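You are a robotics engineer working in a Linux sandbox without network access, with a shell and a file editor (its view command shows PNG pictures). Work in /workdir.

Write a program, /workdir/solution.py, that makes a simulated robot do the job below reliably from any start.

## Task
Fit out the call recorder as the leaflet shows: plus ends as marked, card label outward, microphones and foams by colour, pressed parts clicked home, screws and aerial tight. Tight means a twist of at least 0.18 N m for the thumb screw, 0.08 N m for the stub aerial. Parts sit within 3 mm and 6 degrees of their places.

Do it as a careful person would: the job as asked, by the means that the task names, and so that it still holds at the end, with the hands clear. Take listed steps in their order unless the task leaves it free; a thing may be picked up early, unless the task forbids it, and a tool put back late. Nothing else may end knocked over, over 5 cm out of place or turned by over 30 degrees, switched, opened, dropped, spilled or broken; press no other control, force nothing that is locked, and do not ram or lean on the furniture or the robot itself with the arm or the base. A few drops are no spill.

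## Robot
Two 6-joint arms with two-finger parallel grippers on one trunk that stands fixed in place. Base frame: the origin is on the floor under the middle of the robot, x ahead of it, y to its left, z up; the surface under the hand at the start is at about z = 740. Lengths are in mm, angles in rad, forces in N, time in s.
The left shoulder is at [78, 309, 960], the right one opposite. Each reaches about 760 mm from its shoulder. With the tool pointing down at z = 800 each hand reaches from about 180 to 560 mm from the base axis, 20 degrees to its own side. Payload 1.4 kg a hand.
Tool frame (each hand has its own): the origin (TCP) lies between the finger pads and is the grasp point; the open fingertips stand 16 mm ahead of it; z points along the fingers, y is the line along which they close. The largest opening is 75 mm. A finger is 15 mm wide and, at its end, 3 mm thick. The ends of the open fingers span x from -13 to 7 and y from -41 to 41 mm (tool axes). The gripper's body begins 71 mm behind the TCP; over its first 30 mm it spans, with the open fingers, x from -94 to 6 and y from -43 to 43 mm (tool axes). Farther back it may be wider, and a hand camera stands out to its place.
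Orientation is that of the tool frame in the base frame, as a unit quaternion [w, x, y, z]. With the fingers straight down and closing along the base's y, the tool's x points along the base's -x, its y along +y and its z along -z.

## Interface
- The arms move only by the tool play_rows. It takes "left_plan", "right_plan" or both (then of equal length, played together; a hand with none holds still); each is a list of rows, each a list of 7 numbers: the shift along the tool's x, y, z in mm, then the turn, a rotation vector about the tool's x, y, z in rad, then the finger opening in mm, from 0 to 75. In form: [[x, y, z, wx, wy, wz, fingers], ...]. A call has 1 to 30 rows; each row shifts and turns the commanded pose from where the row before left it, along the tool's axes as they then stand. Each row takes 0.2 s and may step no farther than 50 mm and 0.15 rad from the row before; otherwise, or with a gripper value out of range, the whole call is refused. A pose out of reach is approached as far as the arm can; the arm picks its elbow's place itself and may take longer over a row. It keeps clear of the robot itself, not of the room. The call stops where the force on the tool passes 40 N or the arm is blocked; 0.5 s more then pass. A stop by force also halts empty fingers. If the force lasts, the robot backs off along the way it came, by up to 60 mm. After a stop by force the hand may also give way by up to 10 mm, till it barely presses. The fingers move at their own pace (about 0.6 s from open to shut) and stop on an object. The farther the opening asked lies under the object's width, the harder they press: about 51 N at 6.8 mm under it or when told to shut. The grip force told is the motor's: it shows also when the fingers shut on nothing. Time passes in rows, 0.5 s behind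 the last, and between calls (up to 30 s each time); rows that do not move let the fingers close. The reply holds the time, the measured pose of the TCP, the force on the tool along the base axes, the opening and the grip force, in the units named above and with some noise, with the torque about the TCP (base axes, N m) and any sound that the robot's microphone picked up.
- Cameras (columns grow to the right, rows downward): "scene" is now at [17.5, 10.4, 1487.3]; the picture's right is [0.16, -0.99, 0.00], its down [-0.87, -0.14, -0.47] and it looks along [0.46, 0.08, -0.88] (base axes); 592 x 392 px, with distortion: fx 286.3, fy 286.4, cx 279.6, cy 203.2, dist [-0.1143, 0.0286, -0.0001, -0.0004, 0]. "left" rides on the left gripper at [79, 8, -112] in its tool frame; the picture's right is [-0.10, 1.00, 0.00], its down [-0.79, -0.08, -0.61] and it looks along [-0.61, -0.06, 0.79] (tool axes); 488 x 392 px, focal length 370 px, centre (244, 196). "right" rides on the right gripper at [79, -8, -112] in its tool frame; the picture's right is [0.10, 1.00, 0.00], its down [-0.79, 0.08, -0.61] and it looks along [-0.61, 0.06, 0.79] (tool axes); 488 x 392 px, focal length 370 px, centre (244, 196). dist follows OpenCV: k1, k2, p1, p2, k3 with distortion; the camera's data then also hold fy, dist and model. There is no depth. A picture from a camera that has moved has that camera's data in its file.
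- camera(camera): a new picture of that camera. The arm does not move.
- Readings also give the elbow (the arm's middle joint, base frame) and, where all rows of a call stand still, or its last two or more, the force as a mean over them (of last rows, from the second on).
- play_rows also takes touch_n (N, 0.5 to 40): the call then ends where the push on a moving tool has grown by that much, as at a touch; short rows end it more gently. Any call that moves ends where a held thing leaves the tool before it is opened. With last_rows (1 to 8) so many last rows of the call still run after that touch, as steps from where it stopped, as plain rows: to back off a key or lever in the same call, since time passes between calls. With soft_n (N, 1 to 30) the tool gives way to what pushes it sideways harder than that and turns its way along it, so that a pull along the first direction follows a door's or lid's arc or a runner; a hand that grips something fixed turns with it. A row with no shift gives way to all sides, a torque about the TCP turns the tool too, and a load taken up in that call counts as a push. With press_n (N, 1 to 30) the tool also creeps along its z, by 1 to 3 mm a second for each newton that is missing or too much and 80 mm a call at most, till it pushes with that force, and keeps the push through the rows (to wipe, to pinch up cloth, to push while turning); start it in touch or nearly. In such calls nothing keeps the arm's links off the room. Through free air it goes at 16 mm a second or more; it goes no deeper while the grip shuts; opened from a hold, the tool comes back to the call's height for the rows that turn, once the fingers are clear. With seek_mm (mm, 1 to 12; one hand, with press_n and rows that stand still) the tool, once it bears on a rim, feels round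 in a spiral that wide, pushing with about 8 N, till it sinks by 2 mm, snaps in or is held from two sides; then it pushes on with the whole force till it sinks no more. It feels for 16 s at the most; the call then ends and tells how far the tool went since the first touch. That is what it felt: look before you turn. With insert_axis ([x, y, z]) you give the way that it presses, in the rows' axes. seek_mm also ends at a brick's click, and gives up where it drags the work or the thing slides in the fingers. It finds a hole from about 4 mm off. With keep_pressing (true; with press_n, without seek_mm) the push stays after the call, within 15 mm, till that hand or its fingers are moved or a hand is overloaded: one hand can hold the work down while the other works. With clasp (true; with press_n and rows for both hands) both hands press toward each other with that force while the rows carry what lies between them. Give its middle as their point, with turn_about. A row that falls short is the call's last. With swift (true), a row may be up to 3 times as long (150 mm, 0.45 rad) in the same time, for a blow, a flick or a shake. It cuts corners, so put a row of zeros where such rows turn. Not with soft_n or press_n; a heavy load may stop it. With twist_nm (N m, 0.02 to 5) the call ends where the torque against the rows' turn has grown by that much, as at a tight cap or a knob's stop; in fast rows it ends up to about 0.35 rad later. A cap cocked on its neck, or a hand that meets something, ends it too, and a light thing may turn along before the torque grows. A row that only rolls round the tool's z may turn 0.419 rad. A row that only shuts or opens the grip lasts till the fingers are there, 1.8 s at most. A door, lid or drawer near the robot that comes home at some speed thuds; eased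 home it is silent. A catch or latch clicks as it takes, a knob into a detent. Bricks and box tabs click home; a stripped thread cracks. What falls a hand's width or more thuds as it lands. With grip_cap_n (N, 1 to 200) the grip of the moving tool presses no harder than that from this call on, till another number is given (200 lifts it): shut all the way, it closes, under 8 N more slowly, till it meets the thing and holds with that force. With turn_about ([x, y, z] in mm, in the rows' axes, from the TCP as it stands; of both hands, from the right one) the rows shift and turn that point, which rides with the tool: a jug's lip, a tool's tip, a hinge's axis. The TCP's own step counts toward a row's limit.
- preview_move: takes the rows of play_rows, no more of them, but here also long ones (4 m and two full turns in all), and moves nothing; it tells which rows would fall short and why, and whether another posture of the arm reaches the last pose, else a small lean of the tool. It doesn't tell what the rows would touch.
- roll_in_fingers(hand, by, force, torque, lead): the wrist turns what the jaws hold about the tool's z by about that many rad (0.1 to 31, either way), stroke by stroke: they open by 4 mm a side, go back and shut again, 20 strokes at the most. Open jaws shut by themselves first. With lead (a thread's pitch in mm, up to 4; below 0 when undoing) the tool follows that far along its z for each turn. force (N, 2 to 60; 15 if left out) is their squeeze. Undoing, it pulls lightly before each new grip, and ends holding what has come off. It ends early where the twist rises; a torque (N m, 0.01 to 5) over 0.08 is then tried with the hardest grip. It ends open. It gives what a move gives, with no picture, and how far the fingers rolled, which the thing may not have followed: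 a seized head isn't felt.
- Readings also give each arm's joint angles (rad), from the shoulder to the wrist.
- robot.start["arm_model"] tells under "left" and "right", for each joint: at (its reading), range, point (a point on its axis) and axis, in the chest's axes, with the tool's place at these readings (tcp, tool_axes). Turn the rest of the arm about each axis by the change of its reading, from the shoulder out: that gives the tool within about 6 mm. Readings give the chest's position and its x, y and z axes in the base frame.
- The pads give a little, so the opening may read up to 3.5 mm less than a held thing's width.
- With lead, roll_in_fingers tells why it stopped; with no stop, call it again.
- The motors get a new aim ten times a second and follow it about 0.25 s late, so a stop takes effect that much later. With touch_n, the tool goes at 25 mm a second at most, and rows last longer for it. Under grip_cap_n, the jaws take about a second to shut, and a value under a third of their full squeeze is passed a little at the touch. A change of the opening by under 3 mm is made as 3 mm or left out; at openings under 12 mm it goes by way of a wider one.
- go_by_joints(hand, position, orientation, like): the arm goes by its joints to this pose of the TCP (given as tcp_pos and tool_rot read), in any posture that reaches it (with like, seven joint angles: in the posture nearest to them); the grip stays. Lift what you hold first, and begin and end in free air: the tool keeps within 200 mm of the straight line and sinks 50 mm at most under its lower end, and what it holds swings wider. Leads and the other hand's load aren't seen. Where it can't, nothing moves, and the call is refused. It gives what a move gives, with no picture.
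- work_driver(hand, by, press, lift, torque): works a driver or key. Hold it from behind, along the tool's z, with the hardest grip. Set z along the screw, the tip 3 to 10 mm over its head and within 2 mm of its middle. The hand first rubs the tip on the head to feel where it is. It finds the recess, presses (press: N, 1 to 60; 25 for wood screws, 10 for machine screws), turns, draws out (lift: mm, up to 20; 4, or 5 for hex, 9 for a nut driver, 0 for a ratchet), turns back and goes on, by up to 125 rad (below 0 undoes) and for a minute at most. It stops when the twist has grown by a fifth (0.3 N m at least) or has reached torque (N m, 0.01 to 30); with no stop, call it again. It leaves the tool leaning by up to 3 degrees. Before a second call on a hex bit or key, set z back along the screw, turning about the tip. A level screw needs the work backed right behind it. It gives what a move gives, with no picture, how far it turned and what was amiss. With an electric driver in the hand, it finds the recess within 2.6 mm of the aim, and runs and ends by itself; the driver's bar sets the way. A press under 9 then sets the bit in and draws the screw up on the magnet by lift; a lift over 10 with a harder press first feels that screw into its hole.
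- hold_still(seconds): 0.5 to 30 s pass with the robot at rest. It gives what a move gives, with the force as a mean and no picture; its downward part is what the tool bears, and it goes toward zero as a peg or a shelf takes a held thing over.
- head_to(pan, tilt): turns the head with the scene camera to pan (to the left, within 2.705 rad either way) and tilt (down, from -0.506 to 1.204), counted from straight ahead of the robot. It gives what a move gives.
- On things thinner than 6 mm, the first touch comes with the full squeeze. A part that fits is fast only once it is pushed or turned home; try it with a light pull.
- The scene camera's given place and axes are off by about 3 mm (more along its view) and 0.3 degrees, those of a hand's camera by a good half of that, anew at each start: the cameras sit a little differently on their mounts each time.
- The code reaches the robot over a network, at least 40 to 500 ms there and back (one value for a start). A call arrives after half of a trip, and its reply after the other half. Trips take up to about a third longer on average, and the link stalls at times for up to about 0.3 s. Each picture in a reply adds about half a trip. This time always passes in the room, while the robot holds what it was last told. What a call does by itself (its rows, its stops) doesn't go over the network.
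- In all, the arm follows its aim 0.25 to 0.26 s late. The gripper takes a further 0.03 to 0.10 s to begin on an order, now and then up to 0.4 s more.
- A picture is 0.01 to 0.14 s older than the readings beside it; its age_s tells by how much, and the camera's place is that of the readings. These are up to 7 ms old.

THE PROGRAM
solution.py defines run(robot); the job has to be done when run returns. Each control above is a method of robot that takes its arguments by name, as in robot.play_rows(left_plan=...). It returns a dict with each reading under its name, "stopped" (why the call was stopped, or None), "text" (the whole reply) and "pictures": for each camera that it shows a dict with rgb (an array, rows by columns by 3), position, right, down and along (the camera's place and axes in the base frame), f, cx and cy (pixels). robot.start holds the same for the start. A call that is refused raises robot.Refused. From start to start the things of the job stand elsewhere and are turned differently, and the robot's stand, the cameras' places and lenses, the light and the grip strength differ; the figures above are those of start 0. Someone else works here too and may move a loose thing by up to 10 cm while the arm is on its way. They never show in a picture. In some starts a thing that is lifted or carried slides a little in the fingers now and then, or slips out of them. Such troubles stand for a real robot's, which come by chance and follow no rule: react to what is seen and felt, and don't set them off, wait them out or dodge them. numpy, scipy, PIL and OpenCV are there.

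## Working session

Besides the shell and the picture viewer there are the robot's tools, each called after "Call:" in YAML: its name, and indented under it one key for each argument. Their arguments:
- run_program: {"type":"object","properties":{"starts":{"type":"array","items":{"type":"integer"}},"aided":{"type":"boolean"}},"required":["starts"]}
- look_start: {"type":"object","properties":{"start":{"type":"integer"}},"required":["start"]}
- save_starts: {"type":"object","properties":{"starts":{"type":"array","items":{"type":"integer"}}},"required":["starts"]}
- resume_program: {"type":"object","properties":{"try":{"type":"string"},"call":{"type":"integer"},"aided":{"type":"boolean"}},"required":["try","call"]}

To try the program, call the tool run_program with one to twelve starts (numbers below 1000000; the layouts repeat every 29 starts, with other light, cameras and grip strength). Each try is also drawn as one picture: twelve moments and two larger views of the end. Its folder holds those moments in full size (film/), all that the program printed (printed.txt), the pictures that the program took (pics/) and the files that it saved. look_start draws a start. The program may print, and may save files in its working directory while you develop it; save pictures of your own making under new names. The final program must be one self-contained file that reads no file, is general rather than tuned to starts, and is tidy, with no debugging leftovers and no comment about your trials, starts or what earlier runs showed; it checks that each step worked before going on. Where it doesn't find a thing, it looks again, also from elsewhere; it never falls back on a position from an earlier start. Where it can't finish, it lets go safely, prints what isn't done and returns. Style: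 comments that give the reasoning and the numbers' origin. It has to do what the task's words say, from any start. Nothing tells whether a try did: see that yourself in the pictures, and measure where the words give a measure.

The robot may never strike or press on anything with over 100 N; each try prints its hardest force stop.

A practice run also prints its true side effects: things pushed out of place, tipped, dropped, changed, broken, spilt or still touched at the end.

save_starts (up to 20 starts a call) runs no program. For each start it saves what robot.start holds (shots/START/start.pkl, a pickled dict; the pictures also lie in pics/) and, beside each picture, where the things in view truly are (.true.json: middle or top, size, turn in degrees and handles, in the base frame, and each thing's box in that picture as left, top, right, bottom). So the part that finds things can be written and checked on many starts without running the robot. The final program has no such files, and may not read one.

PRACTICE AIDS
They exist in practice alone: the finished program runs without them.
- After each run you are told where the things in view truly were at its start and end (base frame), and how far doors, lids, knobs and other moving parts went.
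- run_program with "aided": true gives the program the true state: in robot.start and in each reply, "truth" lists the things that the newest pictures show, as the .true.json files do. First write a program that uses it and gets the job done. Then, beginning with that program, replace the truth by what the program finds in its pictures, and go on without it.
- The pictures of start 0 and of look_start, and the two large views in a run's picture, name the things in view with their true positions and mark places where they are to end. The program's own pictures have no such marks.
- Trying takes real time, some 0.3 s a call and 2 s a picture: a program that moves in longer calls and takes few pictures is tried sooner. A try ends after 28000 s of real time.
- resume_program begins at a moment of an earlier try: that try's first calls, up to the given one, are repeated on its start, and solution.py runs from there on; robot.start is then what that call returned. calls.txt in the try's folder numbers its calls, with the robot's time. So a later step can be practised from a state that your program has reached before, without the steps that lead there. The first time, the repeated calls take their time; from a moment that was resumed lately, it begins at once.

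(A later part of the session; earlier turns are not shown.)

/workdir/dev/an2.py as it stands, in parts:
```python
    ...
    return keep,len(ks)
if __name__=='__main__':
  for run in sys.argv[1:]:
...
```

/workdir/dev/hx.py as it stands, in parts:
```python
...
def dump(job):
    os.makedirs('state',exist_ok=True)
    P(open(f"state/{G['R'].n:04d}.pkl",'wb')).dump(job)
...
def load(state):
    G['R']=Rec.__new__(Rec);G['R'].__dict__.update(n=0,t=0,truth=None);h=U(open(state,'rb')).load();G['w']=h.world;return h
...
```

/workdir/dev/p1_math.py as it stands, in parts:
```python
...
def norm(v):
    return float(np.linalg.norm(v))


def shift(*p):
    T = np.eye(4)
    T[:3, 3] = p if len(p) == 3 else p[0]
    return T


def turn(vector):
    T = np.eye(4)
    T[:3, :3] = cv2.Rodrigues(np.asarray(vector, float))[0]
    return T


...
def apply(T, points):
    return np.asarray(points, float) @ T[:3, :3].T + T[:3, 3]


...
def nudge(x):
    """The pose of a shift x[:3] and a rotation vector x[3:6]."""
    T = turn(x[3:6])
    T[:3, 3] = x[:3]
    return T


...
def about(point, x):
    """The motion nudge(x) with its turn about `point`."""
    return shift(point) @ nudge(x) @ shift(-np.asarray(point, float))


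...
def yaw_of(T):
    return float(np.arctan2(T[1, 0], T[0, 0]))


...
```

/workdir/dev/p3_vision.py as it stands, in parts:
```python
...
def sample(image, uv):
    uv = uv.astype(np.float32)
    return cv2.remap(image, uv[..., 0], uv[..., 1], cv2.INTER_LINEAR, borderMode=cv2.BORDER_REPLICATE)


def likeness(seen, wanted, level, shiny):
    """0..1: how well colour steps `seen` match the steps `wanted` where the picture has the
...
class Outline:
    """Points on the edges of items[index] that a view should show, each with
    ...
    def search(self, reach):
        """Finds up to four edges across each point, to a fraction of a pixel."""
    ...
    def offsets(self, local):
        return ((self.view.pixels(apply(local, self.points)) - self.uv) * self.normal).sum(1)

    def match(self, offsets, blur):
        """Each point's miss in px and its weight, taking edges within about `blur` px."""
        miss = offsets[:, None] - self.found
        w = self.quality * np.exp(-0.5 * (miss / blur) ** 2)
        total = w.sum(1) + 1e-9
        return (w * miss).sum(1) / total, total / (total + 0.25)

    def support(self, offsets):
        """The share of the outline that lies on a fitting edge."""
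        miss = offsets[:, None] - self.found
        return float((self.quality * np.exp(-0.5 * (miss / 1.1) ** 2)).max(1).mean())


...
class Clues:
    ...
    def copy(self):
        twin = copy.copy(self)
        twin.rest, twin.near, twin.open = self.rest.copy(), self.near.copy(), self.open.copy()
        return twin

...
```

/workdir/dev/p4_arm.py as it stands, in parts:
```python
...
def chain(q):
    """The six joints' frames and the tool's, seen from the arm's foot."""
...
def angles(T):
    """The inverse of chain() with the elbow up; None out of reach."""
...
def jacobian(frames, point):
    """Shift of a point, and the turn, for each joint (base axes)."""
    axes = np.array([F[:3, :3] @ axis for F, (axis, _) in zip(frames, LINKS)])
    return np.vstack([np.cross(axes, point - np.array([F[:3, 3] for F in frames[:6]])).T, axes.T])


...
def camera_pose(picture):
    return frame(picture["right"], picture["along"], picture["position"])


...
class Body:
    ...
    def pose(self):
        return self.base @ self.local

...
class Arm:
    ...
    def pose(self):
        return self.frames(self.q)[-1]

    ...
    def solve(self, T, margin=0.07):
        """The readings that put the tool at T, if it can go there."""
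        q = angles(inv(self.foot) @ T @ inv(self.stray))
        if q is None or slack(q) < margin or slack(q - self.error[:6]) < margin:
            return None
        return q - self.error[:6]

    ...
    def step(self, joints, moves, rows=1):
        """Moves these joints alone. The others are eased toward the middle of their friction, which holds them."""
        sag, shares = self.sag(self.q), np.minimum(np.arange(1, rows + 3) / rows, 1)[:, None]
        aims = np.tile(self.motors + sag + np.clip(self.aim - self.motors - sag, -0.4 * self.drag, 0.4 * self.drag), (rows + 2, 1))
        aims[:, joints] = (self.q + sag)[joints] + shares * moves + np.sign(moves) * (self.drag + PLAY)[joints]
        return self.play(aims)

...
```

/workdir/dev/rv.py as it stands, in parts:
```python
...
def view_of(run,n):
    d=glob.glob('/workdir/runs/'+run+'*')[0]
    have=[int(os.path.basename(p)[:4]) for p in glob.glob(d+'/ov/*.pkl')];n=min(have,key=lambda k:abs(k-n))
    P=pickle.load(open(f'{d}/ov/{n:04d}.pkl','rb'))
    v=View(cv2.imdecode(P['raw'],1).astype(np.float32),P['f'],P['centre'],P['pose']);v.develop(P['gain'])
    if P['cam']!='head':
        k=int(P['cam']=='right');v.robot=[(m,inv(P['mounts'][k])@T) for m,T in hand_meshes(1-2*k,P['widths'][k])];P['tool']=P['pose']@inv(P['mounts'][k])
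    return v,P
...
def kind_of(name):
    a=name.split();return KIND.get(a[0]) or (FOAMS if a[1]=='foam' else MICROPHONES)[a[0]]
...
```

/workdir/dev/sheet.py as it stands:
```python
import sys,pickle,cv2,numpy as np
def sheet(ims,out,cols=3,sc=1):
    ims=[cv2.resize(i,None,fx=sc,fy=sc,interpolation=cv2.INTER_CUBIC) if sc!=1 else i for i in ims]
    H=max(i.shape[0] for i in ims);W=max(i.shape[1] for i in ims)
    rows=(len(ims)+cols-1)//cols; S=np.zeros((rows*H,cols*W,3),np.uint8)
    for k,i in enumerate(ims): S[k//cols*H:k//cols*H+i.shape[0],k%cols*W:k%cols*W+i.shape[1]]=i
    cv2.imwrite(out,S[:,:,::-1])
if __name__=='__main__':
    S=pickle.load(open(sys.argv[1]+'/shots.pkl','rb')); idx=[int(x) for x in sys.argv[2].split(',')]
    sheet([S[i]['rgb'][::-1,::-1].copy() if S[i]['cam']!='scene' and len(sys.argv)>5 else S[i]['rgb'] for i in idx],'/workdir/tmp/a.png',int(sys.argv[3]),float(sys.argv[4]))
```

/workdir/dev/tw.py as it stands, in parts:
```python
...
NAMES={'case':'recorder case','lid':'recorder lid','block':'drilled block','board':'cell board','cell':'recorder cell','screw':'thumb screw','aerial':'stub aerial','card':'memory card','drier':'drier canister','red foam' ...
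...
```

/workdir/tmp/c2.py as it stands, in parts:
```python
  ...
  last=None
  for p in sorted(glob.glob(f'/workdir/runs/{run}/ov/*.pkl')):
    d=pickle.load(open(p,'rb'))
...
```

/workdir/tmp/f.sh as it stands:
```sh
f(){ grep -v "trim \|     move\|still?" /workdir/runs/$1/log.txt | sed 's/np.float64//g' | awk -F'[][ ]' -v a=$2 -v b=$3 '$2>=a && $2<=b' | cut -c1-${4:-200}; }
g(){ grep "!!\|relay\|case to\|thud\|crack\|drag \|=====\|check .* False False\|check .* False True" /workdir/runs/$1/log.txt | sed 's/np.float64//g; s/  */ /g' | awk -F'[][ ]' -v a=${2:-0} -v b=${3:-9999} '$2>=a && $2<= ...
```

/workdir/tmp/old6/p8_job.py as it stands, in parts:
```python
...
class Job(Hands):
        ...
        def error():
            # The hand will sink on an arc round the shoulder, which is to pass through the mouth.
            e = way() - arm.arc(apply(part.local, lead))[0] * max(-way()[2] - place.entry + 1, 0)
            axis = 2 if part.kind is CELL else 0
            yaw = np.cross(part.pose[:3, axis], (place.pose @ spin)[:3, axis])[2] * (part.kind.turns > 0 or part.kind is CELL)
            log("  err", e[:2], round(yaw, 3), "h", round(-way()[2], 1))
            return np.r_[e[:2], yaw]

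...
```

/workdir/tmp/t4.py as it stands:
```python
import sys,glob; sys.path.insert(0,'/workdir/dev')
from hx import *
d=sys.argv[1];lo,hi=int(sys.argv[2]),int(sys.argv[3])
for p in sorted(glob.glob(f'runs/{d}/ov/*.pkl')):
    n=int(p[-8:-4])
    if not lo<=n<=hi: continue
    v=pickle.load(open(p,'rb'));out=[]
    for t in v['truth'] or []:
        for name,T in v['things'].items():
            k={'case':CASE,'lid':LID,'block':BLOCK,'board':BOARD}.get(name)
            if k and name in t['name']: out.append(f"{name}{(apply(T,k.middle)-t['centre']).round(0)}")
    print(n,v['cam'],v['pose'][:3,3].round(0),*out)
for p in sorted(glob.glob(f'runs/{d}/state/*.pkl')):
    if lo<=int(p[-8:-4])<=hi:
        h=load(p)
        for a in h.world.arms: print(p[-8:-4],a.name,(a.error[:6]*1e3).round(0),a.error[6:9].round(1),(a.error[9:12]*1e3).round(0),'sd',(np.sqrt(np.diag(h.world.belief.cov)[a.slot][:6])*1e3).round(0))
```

```bash
cd /workdir && cat > tmp/cam.py <<'E'
import sys; sys.path.insert(0,'/workdir/dev')
from rv import *
run=sys.argv[1]
sts=sorted(glob.glob(f'runs/{run}/state/*.pkl'))
for n in map(int,sys.argv[2].split(',')):
    v,P=view_of(run,n)
    h=load([s for s in sts if int(s[-8:-4])<=n+1][-1] if int(sts[0][-8:-4])<=n+1 else sts[0]);arm=h.world.arms[P['cam']=='right']
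    q=arm.solve(P['tool'],-1)
    items=[(kind_of(k).mesh,T) for k,T in P['things'].items()];names=list(P['things'])
    base=v.pose.copy()
    # slide all
    tot={};
    best=None
    for du in range(-60,61,4):
      for dv in range(-40,41,4): tot[du,dv]=0
    outs=[Outline(v,items,k,70) for k in range(len(items))]
    soft=cv2.GaussianBlur(v.tones,(0,0),2)
    for o in outs:
        if o.count<12: continue
        sh=np.array(list(tot),float);at=o.uv[::3]+sh[:,None]
        a,b=(sample(soft,at+s*3*o.normal[::3]) for s in(-1.1,1.1))
        sc=likeness((b-a)*o.stress[::3],o.step[::3],(a+b)[...,0]/2*o.stress[::3,0],o.shiny[::3]).sum(1)
        for k,s in zip(tot,sc): tot[k]+=s
    d=max(tot,key=tot.get)
    x=np.r_[0,0,0,d[1]/v.f,-d[0]/v.f,0];prior=np.diag(np.array([15,15,15,.1,.1,.1])**-2.)
    for reach,blur in((14,7),(12,5),(10,4),(8,3),(6,2),(4,1.4),(3,1),(3,.8)):
        v.pose=base@nudge(x);H,g=prior.copy(),prior@x;sup=[]
        for k in range(len(items)):
            o=Outline(v,items,k,most=200)
            if o.count<12 or names[k]=='leaflet': continue
            local=inv(v.pose)@items[k][1];o.search(reach);now=o.offsets(local);miss,w=o.match(now,blur);w/=1+blur**2
            J=np.array([(o.offsets(inv(nudge(e))@local)-now)/e.sum() for e in STEPS]).T
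            H,g=H+J.T@(J*w[:,None]),g+J.T@(w*miss);sup.append(round(o.support(now),2))
        x-=np.linalg.solve(H,g)
    tool=base@nudge(x)@inv(arm.mount);e=gap(P['tool'],tool)
    q2=arm.solve(tool,-1)
    print(n,P['cam'],d,'q',q.round(2),'tool err',e[:3].round(1),(e[3:]*1e3).round(0),'dq',((q2-q)*1e3).round(0),sup)
for a in h.world.arms: print(a.name,(a.error[:6]*1e3).round(0),a.error[6:9].round(1),(a.error[9:12]*1e3).round(0),'sd',(np.sqrt(np.diag(h.world.belief.cov)[a.slot][:6])*1e3).round(0))
E
python tmp/cam.py 032_start80 9,19,22,25,28,31,40,43,60,179,186,190,196,200,206,211,219,223,227,245,271
```

```text
9 right (0, 0) q [ 0.37  0.39 -0.08 -0.31  0.02 -0.  ] tool err [-0.7 -1.8 -1.1] [-5.  6. -3.] dq [ -7.   9. -15.  12.   3.   9.] [0.56, 0.72, 0.29, 0.68, 0.61, 0.44, 0.57]
19 right (0, 0) q [-0.41  0.41 -0.1  -0.43  0.04 -0.03] tool err [-0.2  0.6 -0. ] [3. 1. 2.] dq [ 3.  2. -3.  2. -3. -5.] [0.56, 0.48, 0.77, 0.44, 0.23, 0.5, 0.76, 0.76]
22 right (0, 0) q [-0.17  0.48 -0.14 -0.78  0.05  1.74] tool err [-0.3  0.4 -0.4] [ 2.  2. -1.] dq [ 1. -4.  6. -4. -1. -0.] [0.61, 0.61, 0.81, 0.34, 0.63, 0.49, 0.67, 0.51, 0.35]
25 right (0, 0) q [ 1.11  0.31  0.09 -0.86  0.06  1.74] tool err [-4.   0.2  0.7] [ 0. 16. -1.] dq [ 17.  -4.  13. -12. -21. -16.] [0.55]
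28 right (0, 0) q [ 0.29  0.62 -0.15 -1.2   0.06  1.71] tool err [-0.3  0.5 -0.9] [ 3.  3. -1.] dq [ 1. -6. 10. -7. -3.  0.] [0.48, 0.61, 0.67, 0.59, 0.56, 0.6, 0.52]
31 right (0, -4) q [-0.9   0.24  0.09 -0.48  0.02  1.76] tool err [-1.   0.   1.5] [ 2. -2. -1.] dq [ 2. -2.  8. -8.  2. -0.] [0.7, 0.44, 0.81, 0.71, 0.49, 0.3, 0.65, 0.74]
40 right (0, -4) q [ 0.24  0.5   0.27 -0.92  0.04 -0.36] tool err [ 0.9 -0.3  1.1] [ -8. -26.   1.] dq [  1. -24.  39. -42.  -1.  -2.] [0.44, 0.25, 0.12, 0.42]
43 right (0, 0) q [ 0.23  0.53  0.31 -0.98  0.03 -0.36] tool err [-0.3  0.   0.6] [-3. -1. -0.] dq [-1.  1.  1. -4.  3.  2.] [0.6, 0.3]
60 right (0, 0) q [ 0.39  0.3   0.56 -1.01  0.05 -0.69] tool err [ 0.8 -0.   1.7] [ -7. -13.  10.] dq [  2. -11.  22. -25.  -2. -12.] [0.47, 0.27]
179 right (-36, 16) q [-0.12  1.08 -0.73 -0.59  0.27  1.14] tool err [10.8 15.1  0.7] [-36.  -3.  -7.] dq [-13. -58. 124. -30.  17.  28.] [0.41, 0.59, 0.56, 0.48, 0.45, 0.29, 0.19, 0.22]
186 right (0, 0) q [-0.01  0.46 -0.07 -0.82 -0.   -1.81] tool err [ 0.   0.3 -5.8] [ 4. 14. -0.] dq [ -6.  -7. -10.  18.  16.   6.] [0.41, 0.38, 0.42, 0.66, 0.63]
190 right (28, -8) q [-0.17  1.1  -0.75 -0.46 -0.05 -1.94] tool err [ -8.2 -13.7   4.6] [ 31. -14.  -0.] dq [ -6. -45. 102. -24.  -3.   4.] [0.35, 0.06, 0.58, 0.56, 0.66]
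196 right (0, 0) q [-0.12  0.37  0.08 -0.88  0.04 -0.  ] tool err [-0.8 -1.3 -0.2] [-5.  5. -1.] dq [ -5.   7. -12.  11.   6.   6.] [0.04, 0.66, 0.63, 0.53, 0.67, 0.5, 0.59]
200 right (-44, 4) q [-0.    1.14 -0.81 -0.46 -0.05  1.53] tool err [ 0.6 19.3  3.2] [-8. 18. -5.] dq [   5. -107.  224. -108.  -18.   -0.] [0.54, 0.52, 0.64, 0.15]
206 right (0, 0) q [-0.17  0.52 -0.18 -0.77  0.05  1.74] tool err [ 0.9 -1.5  1. ] [-10.  -6.  -1.] dq [ -3.  18. -29.  22.   5.   4.] [0.24, 0.53, 0.78, 0.21, 0.61, 0.49, 0.6, 0.34, 0.55]
211 right (36, 8) q [-0.08  1.11 -0.8  -0.47 -0.31 -1.53] tool err [  2.  -17.5   3.3] [25.  1. -7.] dq [ -0. -70. 150. -54.  -1.  -1.] [0.28, 0.55, 0.6, 0.61, 0.75]
219 right (0, 0) q [-0.02  0.48 -0.09 -0.81  0.01 -1.81] tool err [ 0.4 -1.7 -5.4] [-5. 12. -5.] dq [ -2. -19.  13.  -1.  11.   8.] [0.33, 0.38, 0.59, 0.69, 0.65]Traceback (most recent call last):
  File "/workdir/tmp/cam.py", line 37, in <module>
    print(n,P['cam'],d,'q',q.round(2),'tool err',e[:3].round(1),(e[3:]*1e3).round(0),'dq',((q2-q)*1e3).round(0),sup)
                                                                                            ~~^~
TypeError: unsupported operand type(s) for -: 'NoneType' and 'float'
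```

```bash
cd /workdir && ls runs/032_start80/pics | head -12; ls runs/032_start80/pics | wc -l; cat runs/032_start80/pics/$(ls runs/032_start80/pics | grep json | sed -n 8p); head -20 runs/032_start80/calls.txt | cut -c1-200; ls dev tmp | head -100; ls runs | tail -40
```

```text
000_left.json
000_left.png
000_right.json
000_right.png
000_scene.json
000_scene.png
007_scene.json
007_scene.png
010_right.json
010_right.png
017_left.json
017_left.png
180
{"position": [510.9, -494.3, 1057.0], "right": [-0.8991, -0.112, -0.4233], "down": [-0.3374, 0.7935, 0.5065], "along": [0.2792, 0.5982, -0.7513], "f": 369.7, "cx": 244.0, "cy": 196.0, "age_s": 0.095}1 0.9 s go_by_joints
2 1.9 s go_by_joints
3 5.7 s play_rows
4 8.7 s play_rows
5 10.2 s head_to
6 10.4 s camera
7 19.6 s play_rows
8 19.9 s camera
9 21.3 s hold_still
10 28.9 s play_rows
11 35.7 s play_rows
12 38.2 s play_rows
13 38.5 s camera
14 39.8 s hold_still
15 47.4 s play_rows
16 49.6 s play_rows
17 53.2 s play_rows
18 53.4 s camera
19 54.8 s hold_still
20 61.3 s play_rows
dev:
__pycache__
an.py
an2.py
ba.py
base0.py
build.py
drv1.py
drv_full.py
drv_part.py
drv_x.py
dry.py
dv.py
ed.py
gm.py
gm2.py
head.txt
hx.py
mc.py
meas.py
old_p3.py
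old_p4.py
ov.py
p1_math.py
p2_models.py
p3_vision.py
p4_arm.py
p5_world.py
p6_plan.py
p7_hands.py
p8_job.py
rv.py
sheet.py
tw.py

tmp:
a.png
a1.txt
an1.py
b.png
ba.pkl
ba.py
c1.py
c2.py
c3.py
c4.py
c5.py
c6.py
c7.py
cal1.py
cal2.pkl
cal2.py
cal3.pkl
cal3.py
cal4.pkl
cal4.py
cam.py
crop.py
d1.txt
d2.txt
e1.py
e2.py
e3.py
e4.py
f.sh
f1.py
f2.py
f_left.png
f_right.png
final.py
fing.py
kin0.py
kin1.py
kin2.py
l0.txt
l1.txt
lean.py
m1.pkl
m1.py
m1.txt
m2.pkl
m2.py
m3.py
m4.py
maps.py
mc1.txt
mc2.txt
old6
ortho.py
s1.png
s2.png
s3.png
sheet0.png
sheet1.png
sheet2.png
sheet3.png
sheet4.png
sim.py
sup.py
survey.py
021_start34
021_start38
021_start45
022_start30
023_start59
023_start63
023_start70
023_start78
024_start59
024_start63
024_start70
024_start78
025_start60
025_start64
025_start66
025_start68
026_start1
027_start1
028_start60
028_start66
028_start68
028_start69
029_start69
029_start71
029_start76
029_start77
029_start79
029_start80
029_start82
029_start86
030_start69
030_start76
030_start77
030_start80
030_start86
031_start69
032_start76
032_start77
032_start80
032_start86
```

```bash
cd /workdir && cat dev/ba.py; echo -------; cat tmp/ba.py | head -70; echo ------; cat dev/tw.py | head -40; python - <<'E'
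import pickle,glob
d=pickle.load(open(sorted(glob.glob('/workdir/runs/032_start80/ov/*.pkl'))[3],'rb'))
print(d['truth'][:2])
E
```

```text
from dv import *
import gm
def bundle(data,build,G,free,rounds=4,fitf=True,posefree=True,reach=(4,3,2.5,2.5),ctx=lambda d:[]):
    """data: dicts with view,T,key ; joint fit of model params, per-view pose and per-key focal"""
    G=dict(G);keys=sorted({d['key'] for d in data})
    for it in range(rounds):
        m=build(G);ms=[build({**G,k:G[k]+0.01}) for k in free];n=len(free)+len(keys)
        H=np.eye(n)*0.02;g=np.zeros(n);keep=[];sups=[]
        for d in data:
            v=d['view'];o=Outline(v,[(m,d['T'])]+ctx(d),0,most=900);o.search(reach[min(it,len(reach)-1)]);P=v.pose
            if o.count<10: continue
            x,sup,C=settle([o],lambda x:[inv(P)@d['T']@nudge(x)],np.zeros(6),d.get('spread',[8]*3+[.05]*3),NARROW);d['T']=d['T']@nudge(x)
            L=inv(P)@d['T'];now=o.offsets(L);miss,w=o.match(now,1.5 if it<rounds-2 else 0.8);sups.append(sup[0])
            Jp=np.array([(o.offsets(L@nudge(e))-now)/e.sum() for e in np.diag([1e-3]*3+[1e-5]*3)]).T
            Jg=np.zeros((o.count,n))
            for k,mk in enumerate(ms): o.lay_on(mk);Jg[:,k]=(o.offsets(L)-now)/0.01
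            o.lay_on(m)
            if fitf: v.f+=.01;Jg[:,len(free)+keys.index(d['key'])]=(o.offsets(L)-now)/.01;v.f-=.01
            A=np.linalg.inv(Jp.T@(Jp*w[:,None])+np.diag(np.array(d.get('spread',[8]*3+[.05]*3),float)**-2));Bm=Jp.T@(Jg*w[:,None])
            H+=Jg.T@(Jg*w[:,None])-Bm.T@A@Bm;g+=Jg.T@(w*miss)-Bm.T@A@(Jp.T@(w*miss));keep.append((d,A,Bm));d['o']=o
        dx=-np.linalg.solve(H,g)
        for k,name in enumerate(free): G[name]=float(G[name]+np.clip(dx[k],-2,2))
        for d,A,Bm in keep:
            d['view'].f+=dx[len(free)+keys.index(d['key'])];d['T']=d['T']@nudge(-A@Bm@dx)
        print('round',it,round(np.mean(sups),3))
    print({k:round(G[k],2) for k in free});print({d['key']:round(float(d['view'].f),1) for d in data})
    return G
-------
import sys; sys.path.insert(0,'dev')
from base0 import *
from scipy.optimize import least_squares
S=pickle.load(open('runs/005_start4/shots.pkl','rb'))
obs={2:((0,0),dict(dpp=(304,43),dmp=(124,357),wmm=(347,458),red=(182,331),yel=(311,96),stud=(250,208),bm=(281,408),bp=(407,147),pmp=(275,314),pmm=(330,343),ppp=(316,234),ppm=(366,265),ring=(351,174),slot=(406,206))),
3:((634,0),dict(bm=(944,336),pmp=(942,217),pmm=(1017,259),ppp=(998,114),ppm=(1070,157),wmm=(1038,412),dmp=(726,259),stud=(898,47))),
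4:((1268,0),dict(red=(1653,317),bm=(1548,174),bp=(1411,483),pmm=(1511,249),pmp=(1567,298),ppm=(1470,341),ppp=(1519,394),wmm=(1483,100),wpm=(1364,427),stud=(1546,486))),
5:((0,510),dict(bm=(319,584),bp=(268,904),pmm=(267,672),pmp=(360,692),ppm=(257,773),ppp=(336,790),yel=(399,933),wpm=(182,893),dpp=(421,965),ring=(316,860))),
8:((634,510),dict(bp=(984,900),ppp=(926,731),ppm=(864,784),pmp=(859,644),wpm=(907,990),dpp=(1184,789),ring=(980,809),slot=(907,866),stud=(979,622)))}
names=sorted({k for o in obs.values() for k in o[1]})
init=dict(dpp=(115,81,40),dmp=(-115,81,40),wmm=(-115,-81,28),wpm=(115,-81,28),red=(-90,60,40),yel=(90,60,40),stud=(0,60,49),bm=(-103,-21,28),bp=(103,-21,28),pmp=(-45,2,3),pmm=(-45,-44,3),ppp=(25,2,3),ppm=(25,-44,3),ring=(75,5,14),slot=(75,-45,14))
Rc=Rz(np.radians(92));pc=np.array([555,-3,740.])
x0=[np.array(init[n],float) for n in names]
for i in obs:
    P=S[i];C=np.array([P['right'],P['down'],P['along']]).T
    x0+=[Ro.from_matrix(Rc.T@C).as_rotvec(),Rc.T@(P['position']-pc)]
def res(x):
    X=dict(zip(names,x[:3*len(names)].reshape(-1,3)));c=x[3*len(names):].reshape(-1,6);r=[]
    for k,(i,(off,o)) in enumerate(obs.items()):
        R=rv(c[k,:3])
        for n,uv in o.items():
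            u=488-(np.array(uv)-off+.5)[0]/1.3;v=392-(np.array(uv)-off+.5)[1]/1.3
            q=R.T@(X[n]-c[k,3:]);r+=[369.7*q[0]/q[2]+244-u,369.7*q[1]/q[2]+196-v]
    r+=list(3*np.r_[X['dpp'][:2]-[115,81],X['dmp'][:2]-[-115,81],X['wmm'][:2]-[-115,-81],X['wpm'][:2]-[115,-81],X['stud'][2]-49,X['dpp'][2]-X['dmp'][2],X['wmm'][2]-X['wpm'][2],X['pmp'][2]-X['pmm'][2],X['ppp'][2]-X['pmm'][2],X['ppm'][2]-X['pmm'][2],X['red'][2]-X['dpp'][2],X['yel'][2]-X['dpp'][2]])
    return np.array(r)
s=least_squares(res,np.concatenate(x0),loss='soft_l1');print(np.abs(s.fun).mean())
for n,X in zip(names,s.x.reshape(-1,3)): print(n,X.round(1))
c=s.x[3*len(names):].reshape(-1,6);c0=np.concatenate(x0)[3*len(names):].reshape(-1,6)
for a,b in zip(c,c0): print(np.degrees(Ro.from_matrix(Rc@rv(a[:3])@rv(b[:3]).T@Rc.T).as_rotvec()),Rc@(a[3:]-b[3:]))
pickle.dump(dict(zip(obs,c)),open('tmp/ba.pkl','wb'))
------
"""dev: offline tests of the world on saved pictures"""
import pickle,sys,time,glob
from p5_world import *
from sheet import sheet
np.set_printoptions(precision=2,suppress=True,linewidth=170)
NAMES={'case':'recorder case','lid':'recorder lid','block':'drilled block','board':'cell board','cell':'recorder cell','screw':'thumb screw','aerial':'stub aerial','card':'memory card','drier':'drier canister','red foam':'red foam windshield','yellow foam':'yellow foam windshield','red microphone':'red microphone','yellow microphone':'yellow microphone'}
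def truth_of(b,truth):
    n=NAMES.get(b.name) or NAMES.get(b.name.split()[0])
    c=[t for t in truth if t['name']==n]
    return min(c,key=lambda t:norm(b.centre-t['centre'])) if c else None
class Fake:
    def __init__(s,start): s.start=start
def setq(w,P):
    for a in w.arms: a.q=a.motors=P['q'][a.name].copy();a.width=P['width'][a.name]
def draw(w,view,sc=2,bodies=None,gamma=.8):
    im=cv2.resize((255*np.clip(view.rgb/230,0,1)**gamma).astype(np.uint8),None,fx=sc,fy=sc,interpolation=cv2.INTER_CUBIC)
    w.aim_view(view)
    for b in bodies or w.known():
        o=Outline(view,[(b.kind.mesh,b.pose)]+w.items([b]),0)
        if not o.count: continue
        o.search(3);ww=o.match(np.zeros(o.count),.8)[1]
        for uv,k in zip(o.uv,ww):
            u,v=np.rint((uv+.5)*sc-.5).astype(int); im[max(v,0):v+1+(sc>2),max(u,0):u+1+(sc>2)]=(0,255,255) if k>.5 else (255,0,255)
    return im
def clear_shot(s):
    P=pickle.load(open(f'/workdir/runs/009_start{s}/shots.pkl','rb'));return [p for p in P if p['cam']=='scene'][0]
[{'name': 'recorder case', 'centre': [434.0, -153.0, 764.0], 'size': [230.0, 162.0, 49.0], 'yaw': 176.0, 'tilt': 0, 'foot_top_z': [740.0, 789.0]}, {'name': 'drier canister', 'centre': [711.0, -127.0, 755.0], 'size': [19.0, 19.0, 30.0], 'yaw': -141.0, 'tilt': 0, 'foot_top_z': [740.0, 770.0]}]
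```

```bash
cd /workdir && cat > tmp/cam2.py <<'E'
import sys,json; sys.path.insert(0,'/workdir/dev')
from rv import *
from tw import NAMES
def one(run):
    sts=sorted(glob.glob(f'runs/{run}/state/*.pkl'))
    h=load(sts[len(sts)//2])
    pics={c:[camera_pose(json.load(open(p))) for p in sorted(glob.glob(f'runs/{run}/pics/*_{c}.json'))] for c in('left','right')}
    raws={c:sorted(glob.glob(f'runs/{run}/pics/*_{c}.png')) for c in pics}
    sig={c:np.array([cv2.imread(p)[::40,::40,::-1].ravel() for p in raws[c]],float) for c in pics}
    told={};out=[]
    def which(P,v):
        d=np.abs(sig[P['cam']]-v.raw[::40,::40].ravel()).mean(1);k=d.argmin()
        return pics[P['cam']][k] if d[k]<1 else None
    for s in sts:
        p=s.replace('state','ov')
        if os.path.exists(p):
            v,P=view_of(run,int(s[-8:-4]))
            if P['cam']!='head' and P['cam'] not in told and which(P,v) is not None:
                told[P['cam']]=inv(load(s).world.arms[P['cam']=='right'].told)@which(P,v)
        if len(told)==2: break
    qs={'left':[],'right':[]}
    for p in sorted(glob.glob(f'runs/{run}/ov/*.pkl')):
        n=int(p[-8:-4]);v,P=view_of(run,n)
        if P['cam'] not in told or P['widths'][P['cam']=='right']<36 or which(P,v) is None: continue
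        arm=h.world.arms[P['cam']=='right'];q=angles(inv(arm.stand)@which(P,v)@inv(told[P['cam']]))
        if q is None or any(norm(q-o)<.25 for o in qs[P['cam']]): continue
        items=[];use=[]
        for name,T in P['things'].items():
            k=kind_of(name);c=apply(T,k.middle)
            t=[t for t in P['truth'] if t['name']==(NAMES.get(name) or NAMES.get(name.split()[0]))]
            t=min(t,key=lambda t:norm(c-t['centre'])) if t else None
            if t and norm((t['centre']-c)[:2])<14 and name!='card':
                d=(t['centre']-c)*(1,1,0 if k in(BLOCK,BOARD) else 1)
                if k.big:
                    dy=(np.radians(t['yaw'])-yaw_of(T)+np.pi/4)%(np.pi/2)-np.pi/4
                    T=about(c,np.r_[0,0,0,0,0,dy*(abs(dy)>.008)*.6])@T
                if k is CASE and t['tilt']==0: T=shift(T[0,3],T[1,3],740)@turn(yaw_of(T)*Z);d[2]=0
                use.append(len(items));T=shift(d)@T
            items.append((k.mesh,T))
        base=v.pose.copy();sh=np.mgrid[-60:61:4,-60:61:4].reshape(2,-1).T.astype(float);tot=np.zeros(len(sh))
        soft=cv2.GaussianBlur(v.tones,(0,0),2)
        for k in use:
            o=Outline(v,items,k,70,most=120)
            if o.count<12: continue
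            at=o.uv+sh[:,None];a,b=(sample(soft,at+s*3*o.normal) for s in(-1.1,1.1))
            tot+=likeness((b-a)*o.stress,o.step,(a+b)[...,0]/2*o.stress[:,0],o.shiny).sum(1)
        d=sh[tot.argmax()];x=np.r_[0,0,0,d[1]/v.f,-d[0]/v.f,0];prior=np.diag(np.array([15,15,15,.1,.1,.1])**-2.)
        for reach,blur in((14,7),(10,4),(8,3),(6,2),(4,1.4),(3,.8)):
            v.pose=base@nudge(x);H,g=prior.copy(),prior@x;sup=[];cnt=[];Hs=[]
            for k in use:
                o=Outline(v,items,k,most=200)
                if o.count<12: continue
                local=inv(v.pose)@items[k][1];o.search(reach);now=o.offsets(local);miss,w=o.match(now,blur);w/=1+blur**2
                J=np.array([(o.offsets(inv(nudge(e))@local)-now)/e.sum() for e in STEPS]).T
                H,g=H+J.T@(J*w[:,None]),g+J.T@(w*miss);sup.append(o.support(now));cnt.append(o.count)
            x-=np.linalg.solve(H,g)
        if len(sup)>=2 and np.average(sup,weights=cnt)>.4:
            qs[P['cam']].append(q);out.append(dict(n=n,cam=P['cam'],q=q,pose=base@nudge(x),H=H,mount=arm.mount,stand=arm.stand,sup=np.average(sup,weights=cnt)))
    pickle.dump(out,open(f'tmp/cams_{run}.pkl','wb'));print(run,len(out),flush=True)
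for r in sys.argv[1:]: one(r)
E
(OMP_NUM_THREADS=1 python tmp/cam2.py 032_start80 029_start69 029_start71 029_start76 029_start77 025_start60 025_start64 > tmp/l0.txt 2>&1 &) ; OMP_NUM_THREADS=1 timeout 570 python tmp/cam2.py 029_start80 029_start79 029_start82 029_start86 025_start66 025_start68 024_start59; cat tmp/l0.txt
```

```text
029_start80 11
029_start79 50
029_start82 61
029_start86 49
025_start66 46
025_start68 36
024_start59 49
032_start80 30
029_start69 58
029_start71 52
029_start76 71
029_start77 75
025_start60 23
```

```bash
cd /workdir && cat > tmp/cam3.py <<'E'
import sys,glob,pickle; sys.path.insert(0,'/workdir/dev')
from hx import *
from scipy.optimize import least_squares
def grav(q):
    F=chain(q);t=np.zeros(6)
    for k,m,p in ((1,12,(0,0,130)),(2,12,(120,0,50)),(3,4,(0,0,-40)),(6,9,(-35,0,-110))):
        t[:min(k+1,6)]+=(-m*jacobian(F,apply(F[k],np.array(p,float)))[2])[:min(k+1,6)]
    return t/1e3
def model(d,x,use):
    q=d['q'];e=x[:6]+x[12:18]*q*use['scale']+x[18:24]*grav(q)*use['grav']+x[30:36]*np.sin(q)*use['ecc']+x[36:42]*np.cos(q)*use['ecc']
    return d['stand']@nudge(x[6:12]*use['foot'])@chain(q+e)[-1]@nudge(x[24:30]*use['tool'])@d['mount']
SD=np.r_[[.05]*6,[15]*3,[.02]*3,[.02]*6,[.005]*3,[.03]*3,[5]*3,[.03]*3,[.03]*12]
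def fitm(D,**use):
    use={**dict(scale=0,grav=0,foot=0,tool=0,ecc=0),**use}
    W=[np.linalg.cholesky(np.linalg.inv(4*np.linalg.inv(d['H'])+np.diag(np.repeat([.7,.003],3)**2))).T for d in D]
    def res(x): return np.r_[np.concatenate([w@gap(d['pose'],model(d,x*SD,use)) for d,w in zip(D,W)]),x]
    s=least_squares(res,np.zeros(42),loss='soft_l1',max_nfev=12)
    return s.x*SD,s.cost/len(D)
if __name__=='__main__':
  for p in sorted(glob.glob('tmp/cams_*.pkl')):
    A=pickle.load(open(p,'rb'))
    for c in('left','right'):
        D=[d for d in A if d['cam']==c]
        if len(D)<9: continue
        r={k:fitm(D,**u) for k,u in dict(j={},f=dict(foot=1),t=dict(tool=1),s=dict(scale=1),g=dict(grav=1),fg=dict(foot=1,grav=1),fs=dict(foot=1,scale=1),ft=dict(foot=1,tool=1),e=dict(ecc=1)).items()}
        x=r['f'][0]
        print(p[9:-4],c,len(D),{k:round(v[1],1) for k,v in r.items()},(x[:6]*1e3).round(0),x[6:9].round(0),(x[9:12]*1e3).round(0),flush=True)
E
OMP_NUM_THREADS=1 timeout 570 python tmp/cam3.py | sed 's/np.float64//g; s/[()]//g; s/  */ /g'
```

```text
024_start59 left 25 {'j': 8.8, 'f': 3.1, 't': 8.4, 's': 7.4, 'g': 8.4, 'fg': 2.3, 'fs': 2.4, 'ft': 1.9, 'e': 7.2} [-10. 8. 10. 31. 23. -30.] [ 9. -1. -1.] [ 5. -17. -2.]
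024_start59 right 24 {'j': 14.2, 'f': 3.8, 't': 12.9, 's': 9.3, 'g': 12.4, 'fg': 3.7, 'fs': 3.5, 'ft': 3.5, 'e': 8.8} [-10. 14. -2. -77. 48. 48.] [-19. -1. 6.] [-3. -9. -2.]
025_start60 right 18 {'j': 5.6, 'f': 2.6, 't': 5.1, 's': 4.4, 'g': 5.3, 'fg': 2.2, 'fs': 2.3, 'ft': 2.0, 'e': 4.2} [-8. 8. 5. 16. 11. 89.] [ 4. 5. -0.] [ -1. -14. -1.]
025_start66 left 24 {'j': 9.7, 'f': 3.8, 't': 8.8, 's': 8.3, 'g': 9.4, 'fg': 3.2, 'fs': 3.3, 'ft': 2.9, 'e': 8.1} [ 3. 24. 18. 2. -24. 4.] [6. 3. 3.] [ 2. -28. 1.]
025_start66 right 22 {'j': 20.7, 'f': 4.8, 't': 20.3, 's': 17.5, 'g': 19.8, 'fg': 3.9, 'fs': 3.7, 'ft': 4.2, 'e': 16.8} [ -7. 9. -4. 126. 27. 1.] [26. -4. -4.] [-6. -6. -1.]
025_start68 left 27 {'j': 8.0, 'f': 2.7, 't': 7.4, 's': 6.2, 'g': 7.0, 'fg': 2.0, 'fs': 2.2, 'ft': 1.8, 'e': 6.1} [ -2. 22. -6. -23. 11. -51.] [-8. -2. -2.] [ -3. -27. -0.]
025_start68 right 9 {'j': 4.7, 'f': 3.3, 't': 4.1, 's': 3.5, 'g': 4.5, 'fg': 2.2, 'fs': 2.4, 'ft': 2.0, 'e': 3.4} [ 3. 12. -2. 18. -8. 0.] [ 3. 1. -0.] [ -0. -13. 0.]
029_start69 left 25 {'j': 6.0, 'f': 3.0, 't': 5.3, 's': 4.0, 'g': 4.7, 'fg': 2.4, 'fs': 2.7, 'ft': 2.2, 'e': 3.9} [ 14. 4. -8. -16. -64. -1.] [-6. 3. -0.] [ 3. -9. 2.]
029_start69 right 33 {'j': 4.1, 'f': 2.9, 't': 3.5, 's': 3.5, 'g': 3.8, 'fg': 2.5, 'fs': 2.4, 'ft': 2.3, 'e': 3.5} [ 3. 4. 0. 3. -25. 28.] [1. 3. 1.] [-1. -7. 1.]
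029_start71 left 18 {'j': 4.9, 'f': 2.5, 't': 4.3, 's': 3.2, 'g': 3.3, 'fg': 1.8, 'fs': 1.8, 'ft': 1.9, 'e': 3.1} [ -6. 23. 4. -23. 38. 49.] [-5. -1. 3.] [ -1. -21. -1.]
029_start71 right 34 {'j': 7.4, 'f': 3.3, 't': 6.2, 's': 4.8, 'g': 5.8, 'fg': 2.8, 'fs': 2.9, 'ft': 2.5, 'e': 4.7} [ -3. 12. 1. -36. 27. 84.] [-9. -1. 2.] [ -2. -14. -0.]
029_start76 left 71 {'j': 3.4, 'f': 2.4, 't': 2.7, 's': 2.8, 'g': 2.7, 'fg': 1.8, 'fs': 1.9, 'ft': 1.9, 'e': 2.8} [ 8. 12. 4. -11. -35. -82.] [-3. -0. 2.] [ 1. -13. 1.]
029_start77 left 37 {'j': 11.2, 'f': 3.1, 't': 10.9, 's': 8.0, 'g': 9.4, 'fg': 2.5, 'fs': 2.7, 'ft': 2.8, 'e': 7.7} [ -5. 10. -8. -59. 2. -1.] [-17. 3. 1.] [ 4. -11. -1.]
029_start77 right 38 {'j': 6.8, 'f': 3.1, 't': 6.5, 's': 6.0, 'g': 6.6, 'fg': 2.4, 'fs': 2.7, 'ft': 2.6, 'e': 5.8} [-5. 29. -8. 31. 17. 33.] [ 4. -1. -2.] [ 1. -27. -1.]
029_start79 left 25 {'j': 8.2, 'f': 3.2, 't': 7.9, 's': 6.5, 'g': 7.7, 'fg': 2.5, 'fs': 2.8, 'ft': 2.2, 'e': 6.3} [ 15. 15. -5. 42. -47. -22.] [ 8. 0. -2.] [ 3. -15. 2.]
029_start79 right 25 {'j': 4.9, 'f': 2.9, 't': 3.9, 's': 3.9, 'g': 4.0, 'fg': 2.4, 'fs': 2.4, 'ft': 2.0, 'e': 3.6} [-13. 13. 4. -20. 51. -9.] [-3. -3. 4.] [ -4. -10. -2.]
```

```bash
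cd /workdir && cat > tmp/cam4.py <<'E'
from cam3 import *
A=pickle.load(open('tmp/cams_032_start80.pkl','rb'))
D=[d for d in A if d['cam']=='right']
for u in (dict(foot=1),dict(foot=1,tool=1),dict(foot=1,grav=1)):
    x,c=fitm(D,**u);print(u,c,(x[:6]*1e3).round(0),x[6:9].round(0),(x[9:12]*1e3).round(0),(x[18:24]*1e3).round(1),x[24:27].round(1),(x[27:30]*1e3).round(0))
    if len(u)==1:
      for d in D:
        e=gap(d['pose']@inv(d['mount']),model(d,x,{**dict(scale=0,grav=0,foot=0,tool=0,ecc=0),**u})@inv(d['mount']));print(d['n'],d['q'].round(2),e[:3].round(1),(e[3:]*1e3).round(0),round(d['sup'],2))
E
PYTHONPATH=tmp OMP_NUM_THREADS=1 timeout 570 python tmp/cam4.py;python tmp/t4.py 032_start80 0 600 2>&1 | grep " right \[.*sd" | uniq -f1 | cut -c1-200 | head -12
```

```text
0060 right [  8.  21.  23. 109. -30.  29.] [23.7 -1.7  4.4] [ -0. -12.   3.] sd [9. 7. 8. 9. 3. 3.]
0075 right [  8.  21.  23. 109. -30.  29.] [23.8 -1.8  4.4] [ -0. -12.   3.] sd [9. 7. 8. 9. 3. 3.]
0122 right [  7.  19.  11. 123. -31.  29.] [21.  -1.8  0.6] [  0. -13.   3.] sd [9. 7. 7. 8. 3. 3.]
0173 right [  7.  21.   7. 127. -30.  28.] [20.4 -2.3 -0.3] [ -1. -15.   3.] sd [9. 7. 7. 8. 3. 3.]
0182 right [  7.  22.   7. 125. -31.  28.] [20.3 -2.2  0.1] [ -1. -14.   3.] sd [9. 7. 7. 8. 3. 3.]
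0193 right [  7.  21.   7. 127. -30.  28.] [20.1 -2.1 -0.3] [ -1. -14.   3.] sd [9. 7. 7. 8. 3. 3.]
0203 right [  7.  21.   7. 127. -30.  29.] [20.  -2.1 -0.3] [ -2. -14.   3.] sd [9. 7. 7. 8. 3. 3.]
0214 right [  6.  21.   3. 130. -30.  30.] [19.2 -1.8 -1.1] [ -2. -15.   3.] sd [9. 7. 7. 8. 3. 3.]
0253 right [  5.  20.   9. 127. -31.  33.] [18.7 -2.1 -0.7] [ -1. -16.   2.] sd [9. 6. 6. 7. 2. 2.]
0268 right [  6.  21.   8. 126. -32.  33.] [18.4 -2.2 -0.4] [ -1. -16.   3.] sd [9. 6. 6. 7. 2. 2.]
0293 right [  6.  20.   2. 135. -32.  32.] [18.4 -2.2 -2.7] [ -1. -17.   3.] sd [9. 5. 4. 5. 2. 2.]
0316 right [  6.  18.   2. 139. -33.  33.] [18.  -1.6 -4.2] [ -1. -18.   3.] sd [9. 5. 4. 4. 2. 2.]Traceback (most recent call last):
  File "/workdir/tmp/cam4.py", line 1, in <module>
    from cam3 import *
  File "/workdir/tmp/cam3.py", line 2, in <module>
    from hx import *
  File "/workdir/dev/hx.py", line 3, in <module>
    import p8_job,p2_models,p6_plan
  File "/workdir/dev/p8_job.py", line 1, in <module>
    from p7_hands import *
  File "/workdir/dev/p7_hands.py", line 1, in <module>
    from p6_plan import *
  File "/workdir/dev/p6_plan.py", line 1, in <module>
    from p5_world import *
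  File "/workdir/dev/p5_world.py", line 1, in <module>
    from p4_arm import *
  File "/workdir/dev/p4_arm.py", line 1, in <module>
    from p3_vision import *
  File "/workdir/dev/p3_vision.py", line 1, in <module>
    from p2_models import *
  File "/workdir/dev/p2_models.py", line 1, in <module>
    from p1_math import *
  File "/workdir/dev/p1_math.py", line 4, in <module>
    import cv2
ModuleNotFoundError: No module named 'cv2'
```

```bash
cd /workdir && OMP_NUM_THREADS=1 timeout 570 python tmp/cam4.py
```

```text
{'foot': 1} 11.313740580519813 [  8.  24. -15. 153. -36.  36.] [27.  1. -7.] [  5. -16.   1.] [0. 0. 0. 0. 0. 0.] [0. 0. 0.] [0. 0. 0.]
9 [ 0.36  0.38 -0.09 -0.29  0.02 -0.  ] [ 2.5 -0.1  1. ] [ 1. 14. -2.] 0.5
19 [-0.42  0.41 -0.11 -0.42  0.05 -0.03] [ 2.9 -4.   2.1] [-8.  3. -6.] 0.59
22 [-0.17  0.49 -0.14 -0.78  0.06  1.74] [ 1.3 -3.2  2.2] [ 4.  3. -6.] 0.56
28 [ 0.28  0.62 -0.15 -1.21  0.07  1.71] [ 4.2 -5.9  4.3] [ 4.  5. -2.] 0.57
31 [-0.92  0.24  0.09 -0.48  0.02  1.78] [7.3 2.7 1.9] [-4. -3.  1.] 0.63
40 [ 0.24  0.51  0.26 -0.91  0.04 -0.36] [-0.6  0.4  2.8] [0. 9. 0.] 0.52
51 [ 0.39  0.33  0.54 -1.02  0.06 -0.69] [ 1.1  1.4 -1.3] [ 3.  6. -1.] 0.56
82 [ 1.02  0.38 -0.18 -0.97  0.06  0.9 ] [-10.4  -0.7   3.6] [ -4.  28. -14.] 0.68
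127 [ 1.03  0.38 -0.16 -0.96  0.06 -0.03] [-2.3  3.3  1.6] [9. 1. 3.] 0.71
186 [-0.02  0.46 -0.07 -0.82 -0.   -1.81] [-0.1  1.7  0.7] [-8. -3. -8.] 0.54
190 [-0.18  1.1  -0.75 -0.46 -0.05 -1.94] [ 5.5 17.6 -2.6] [-16.   2.  -2.] 0.48
196 [-0.12  0.37  0.08 -0.88  0.04 -0.01] [ 0.6 -1.1 -0.3] [-4.  3. -6.] 0.61
200 [-0.    1.13 -0.8  -0.46 -0.05  1.53] [ -0.8 -19.8  -2.5] [23. 19.  0.] 0.42
211 [-0.08  1.12 -0.81 -0.47 -0.31 -1.53] [-2.2 20.4 -2.1] [-17.  -3.   2.] 0.53
223 [-0.3   1.   -0.48 -0.71  0.29 -1.83] [ 4.1  4.6 -1.8] [-155.   35.  -43.] 0.41
253 [ 1.17  0.85 -0.19 -0.71 -0.19  1.12] [-2.8  0.7 -3.3] [ 3. 10.  4.] 0.6
257 [ 0.66  1.13 -0.58 -0.38  0.47 -0.96] [-10.    6.   -8.2] [-10.  -4.   3.] 0.64
293 [-0.09  0.18  0.89 -1.95  1.    0.71] [-0.9  1.  -0.5] [-3.  3. -3.] 0.5
297 [ 0.15  0.48  0.16 -0.8   0.03 -1.48] [-0.7  1.2  2.4] [ 1.  1. -1.] 0.52
320 [-0.09  1.14 -0.79 -0.38 -0.65 -1.78] [-0.5 17.1  2.3] [  4. -21. -13.] 0.44
394 [-0.14  0.35  0.93 -1.11  0.91 -1.22] [-0.9 -1.2 -0.9] [ 9. 13.  7.] 0.61
398 [ 0.63  0.15  0.53 -0.8   0.04 -0.02] [0.9 2.8 1.5] [-1.  6. -1.] 0.59
419 [-0.1   0.41  0.28 -0.84  0.02  1.35] [4.6 1.1 3.6] [ 3. -7.  2.] 0.6
468 [ 0.42  0.45  0.12 -0.68 -0.06  1.51] [-0.9  3.   1.1] [-5. -1. -1.] 0.53
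488 [-0.26  0.47  0.26 -0.87  0.04  1.53] [4.  1.1 3.7] [-4. -5. -0.] 0.67
528 [ 0.75  0.09  0.51 -0.69  0.01  0.64] [-0.9  2.9 -0.3] [-4. 10.  3.] 0.59
{'foot': 1, 'tool': 1} 10.560480545314464 [  7.  22.  -9. 149. -33.  29.] [27.  2. -8.] [  3. -13.   1.] [-0. -0.  0.  0. -0. -0.] [-0.9 -2.1 -2.7] [ 3. -3. -6.]
{'foot': 1, 'grav': 1} 9.966338051389991 [  7. -26.   1. 160. -34.  37.] [ 31.   3. -10.] [  4. -13.   1.] [-0.   3.1 -0.8  7.3 22.3  5. ] [0. 0. 0.] [0. 0. 0.]
```

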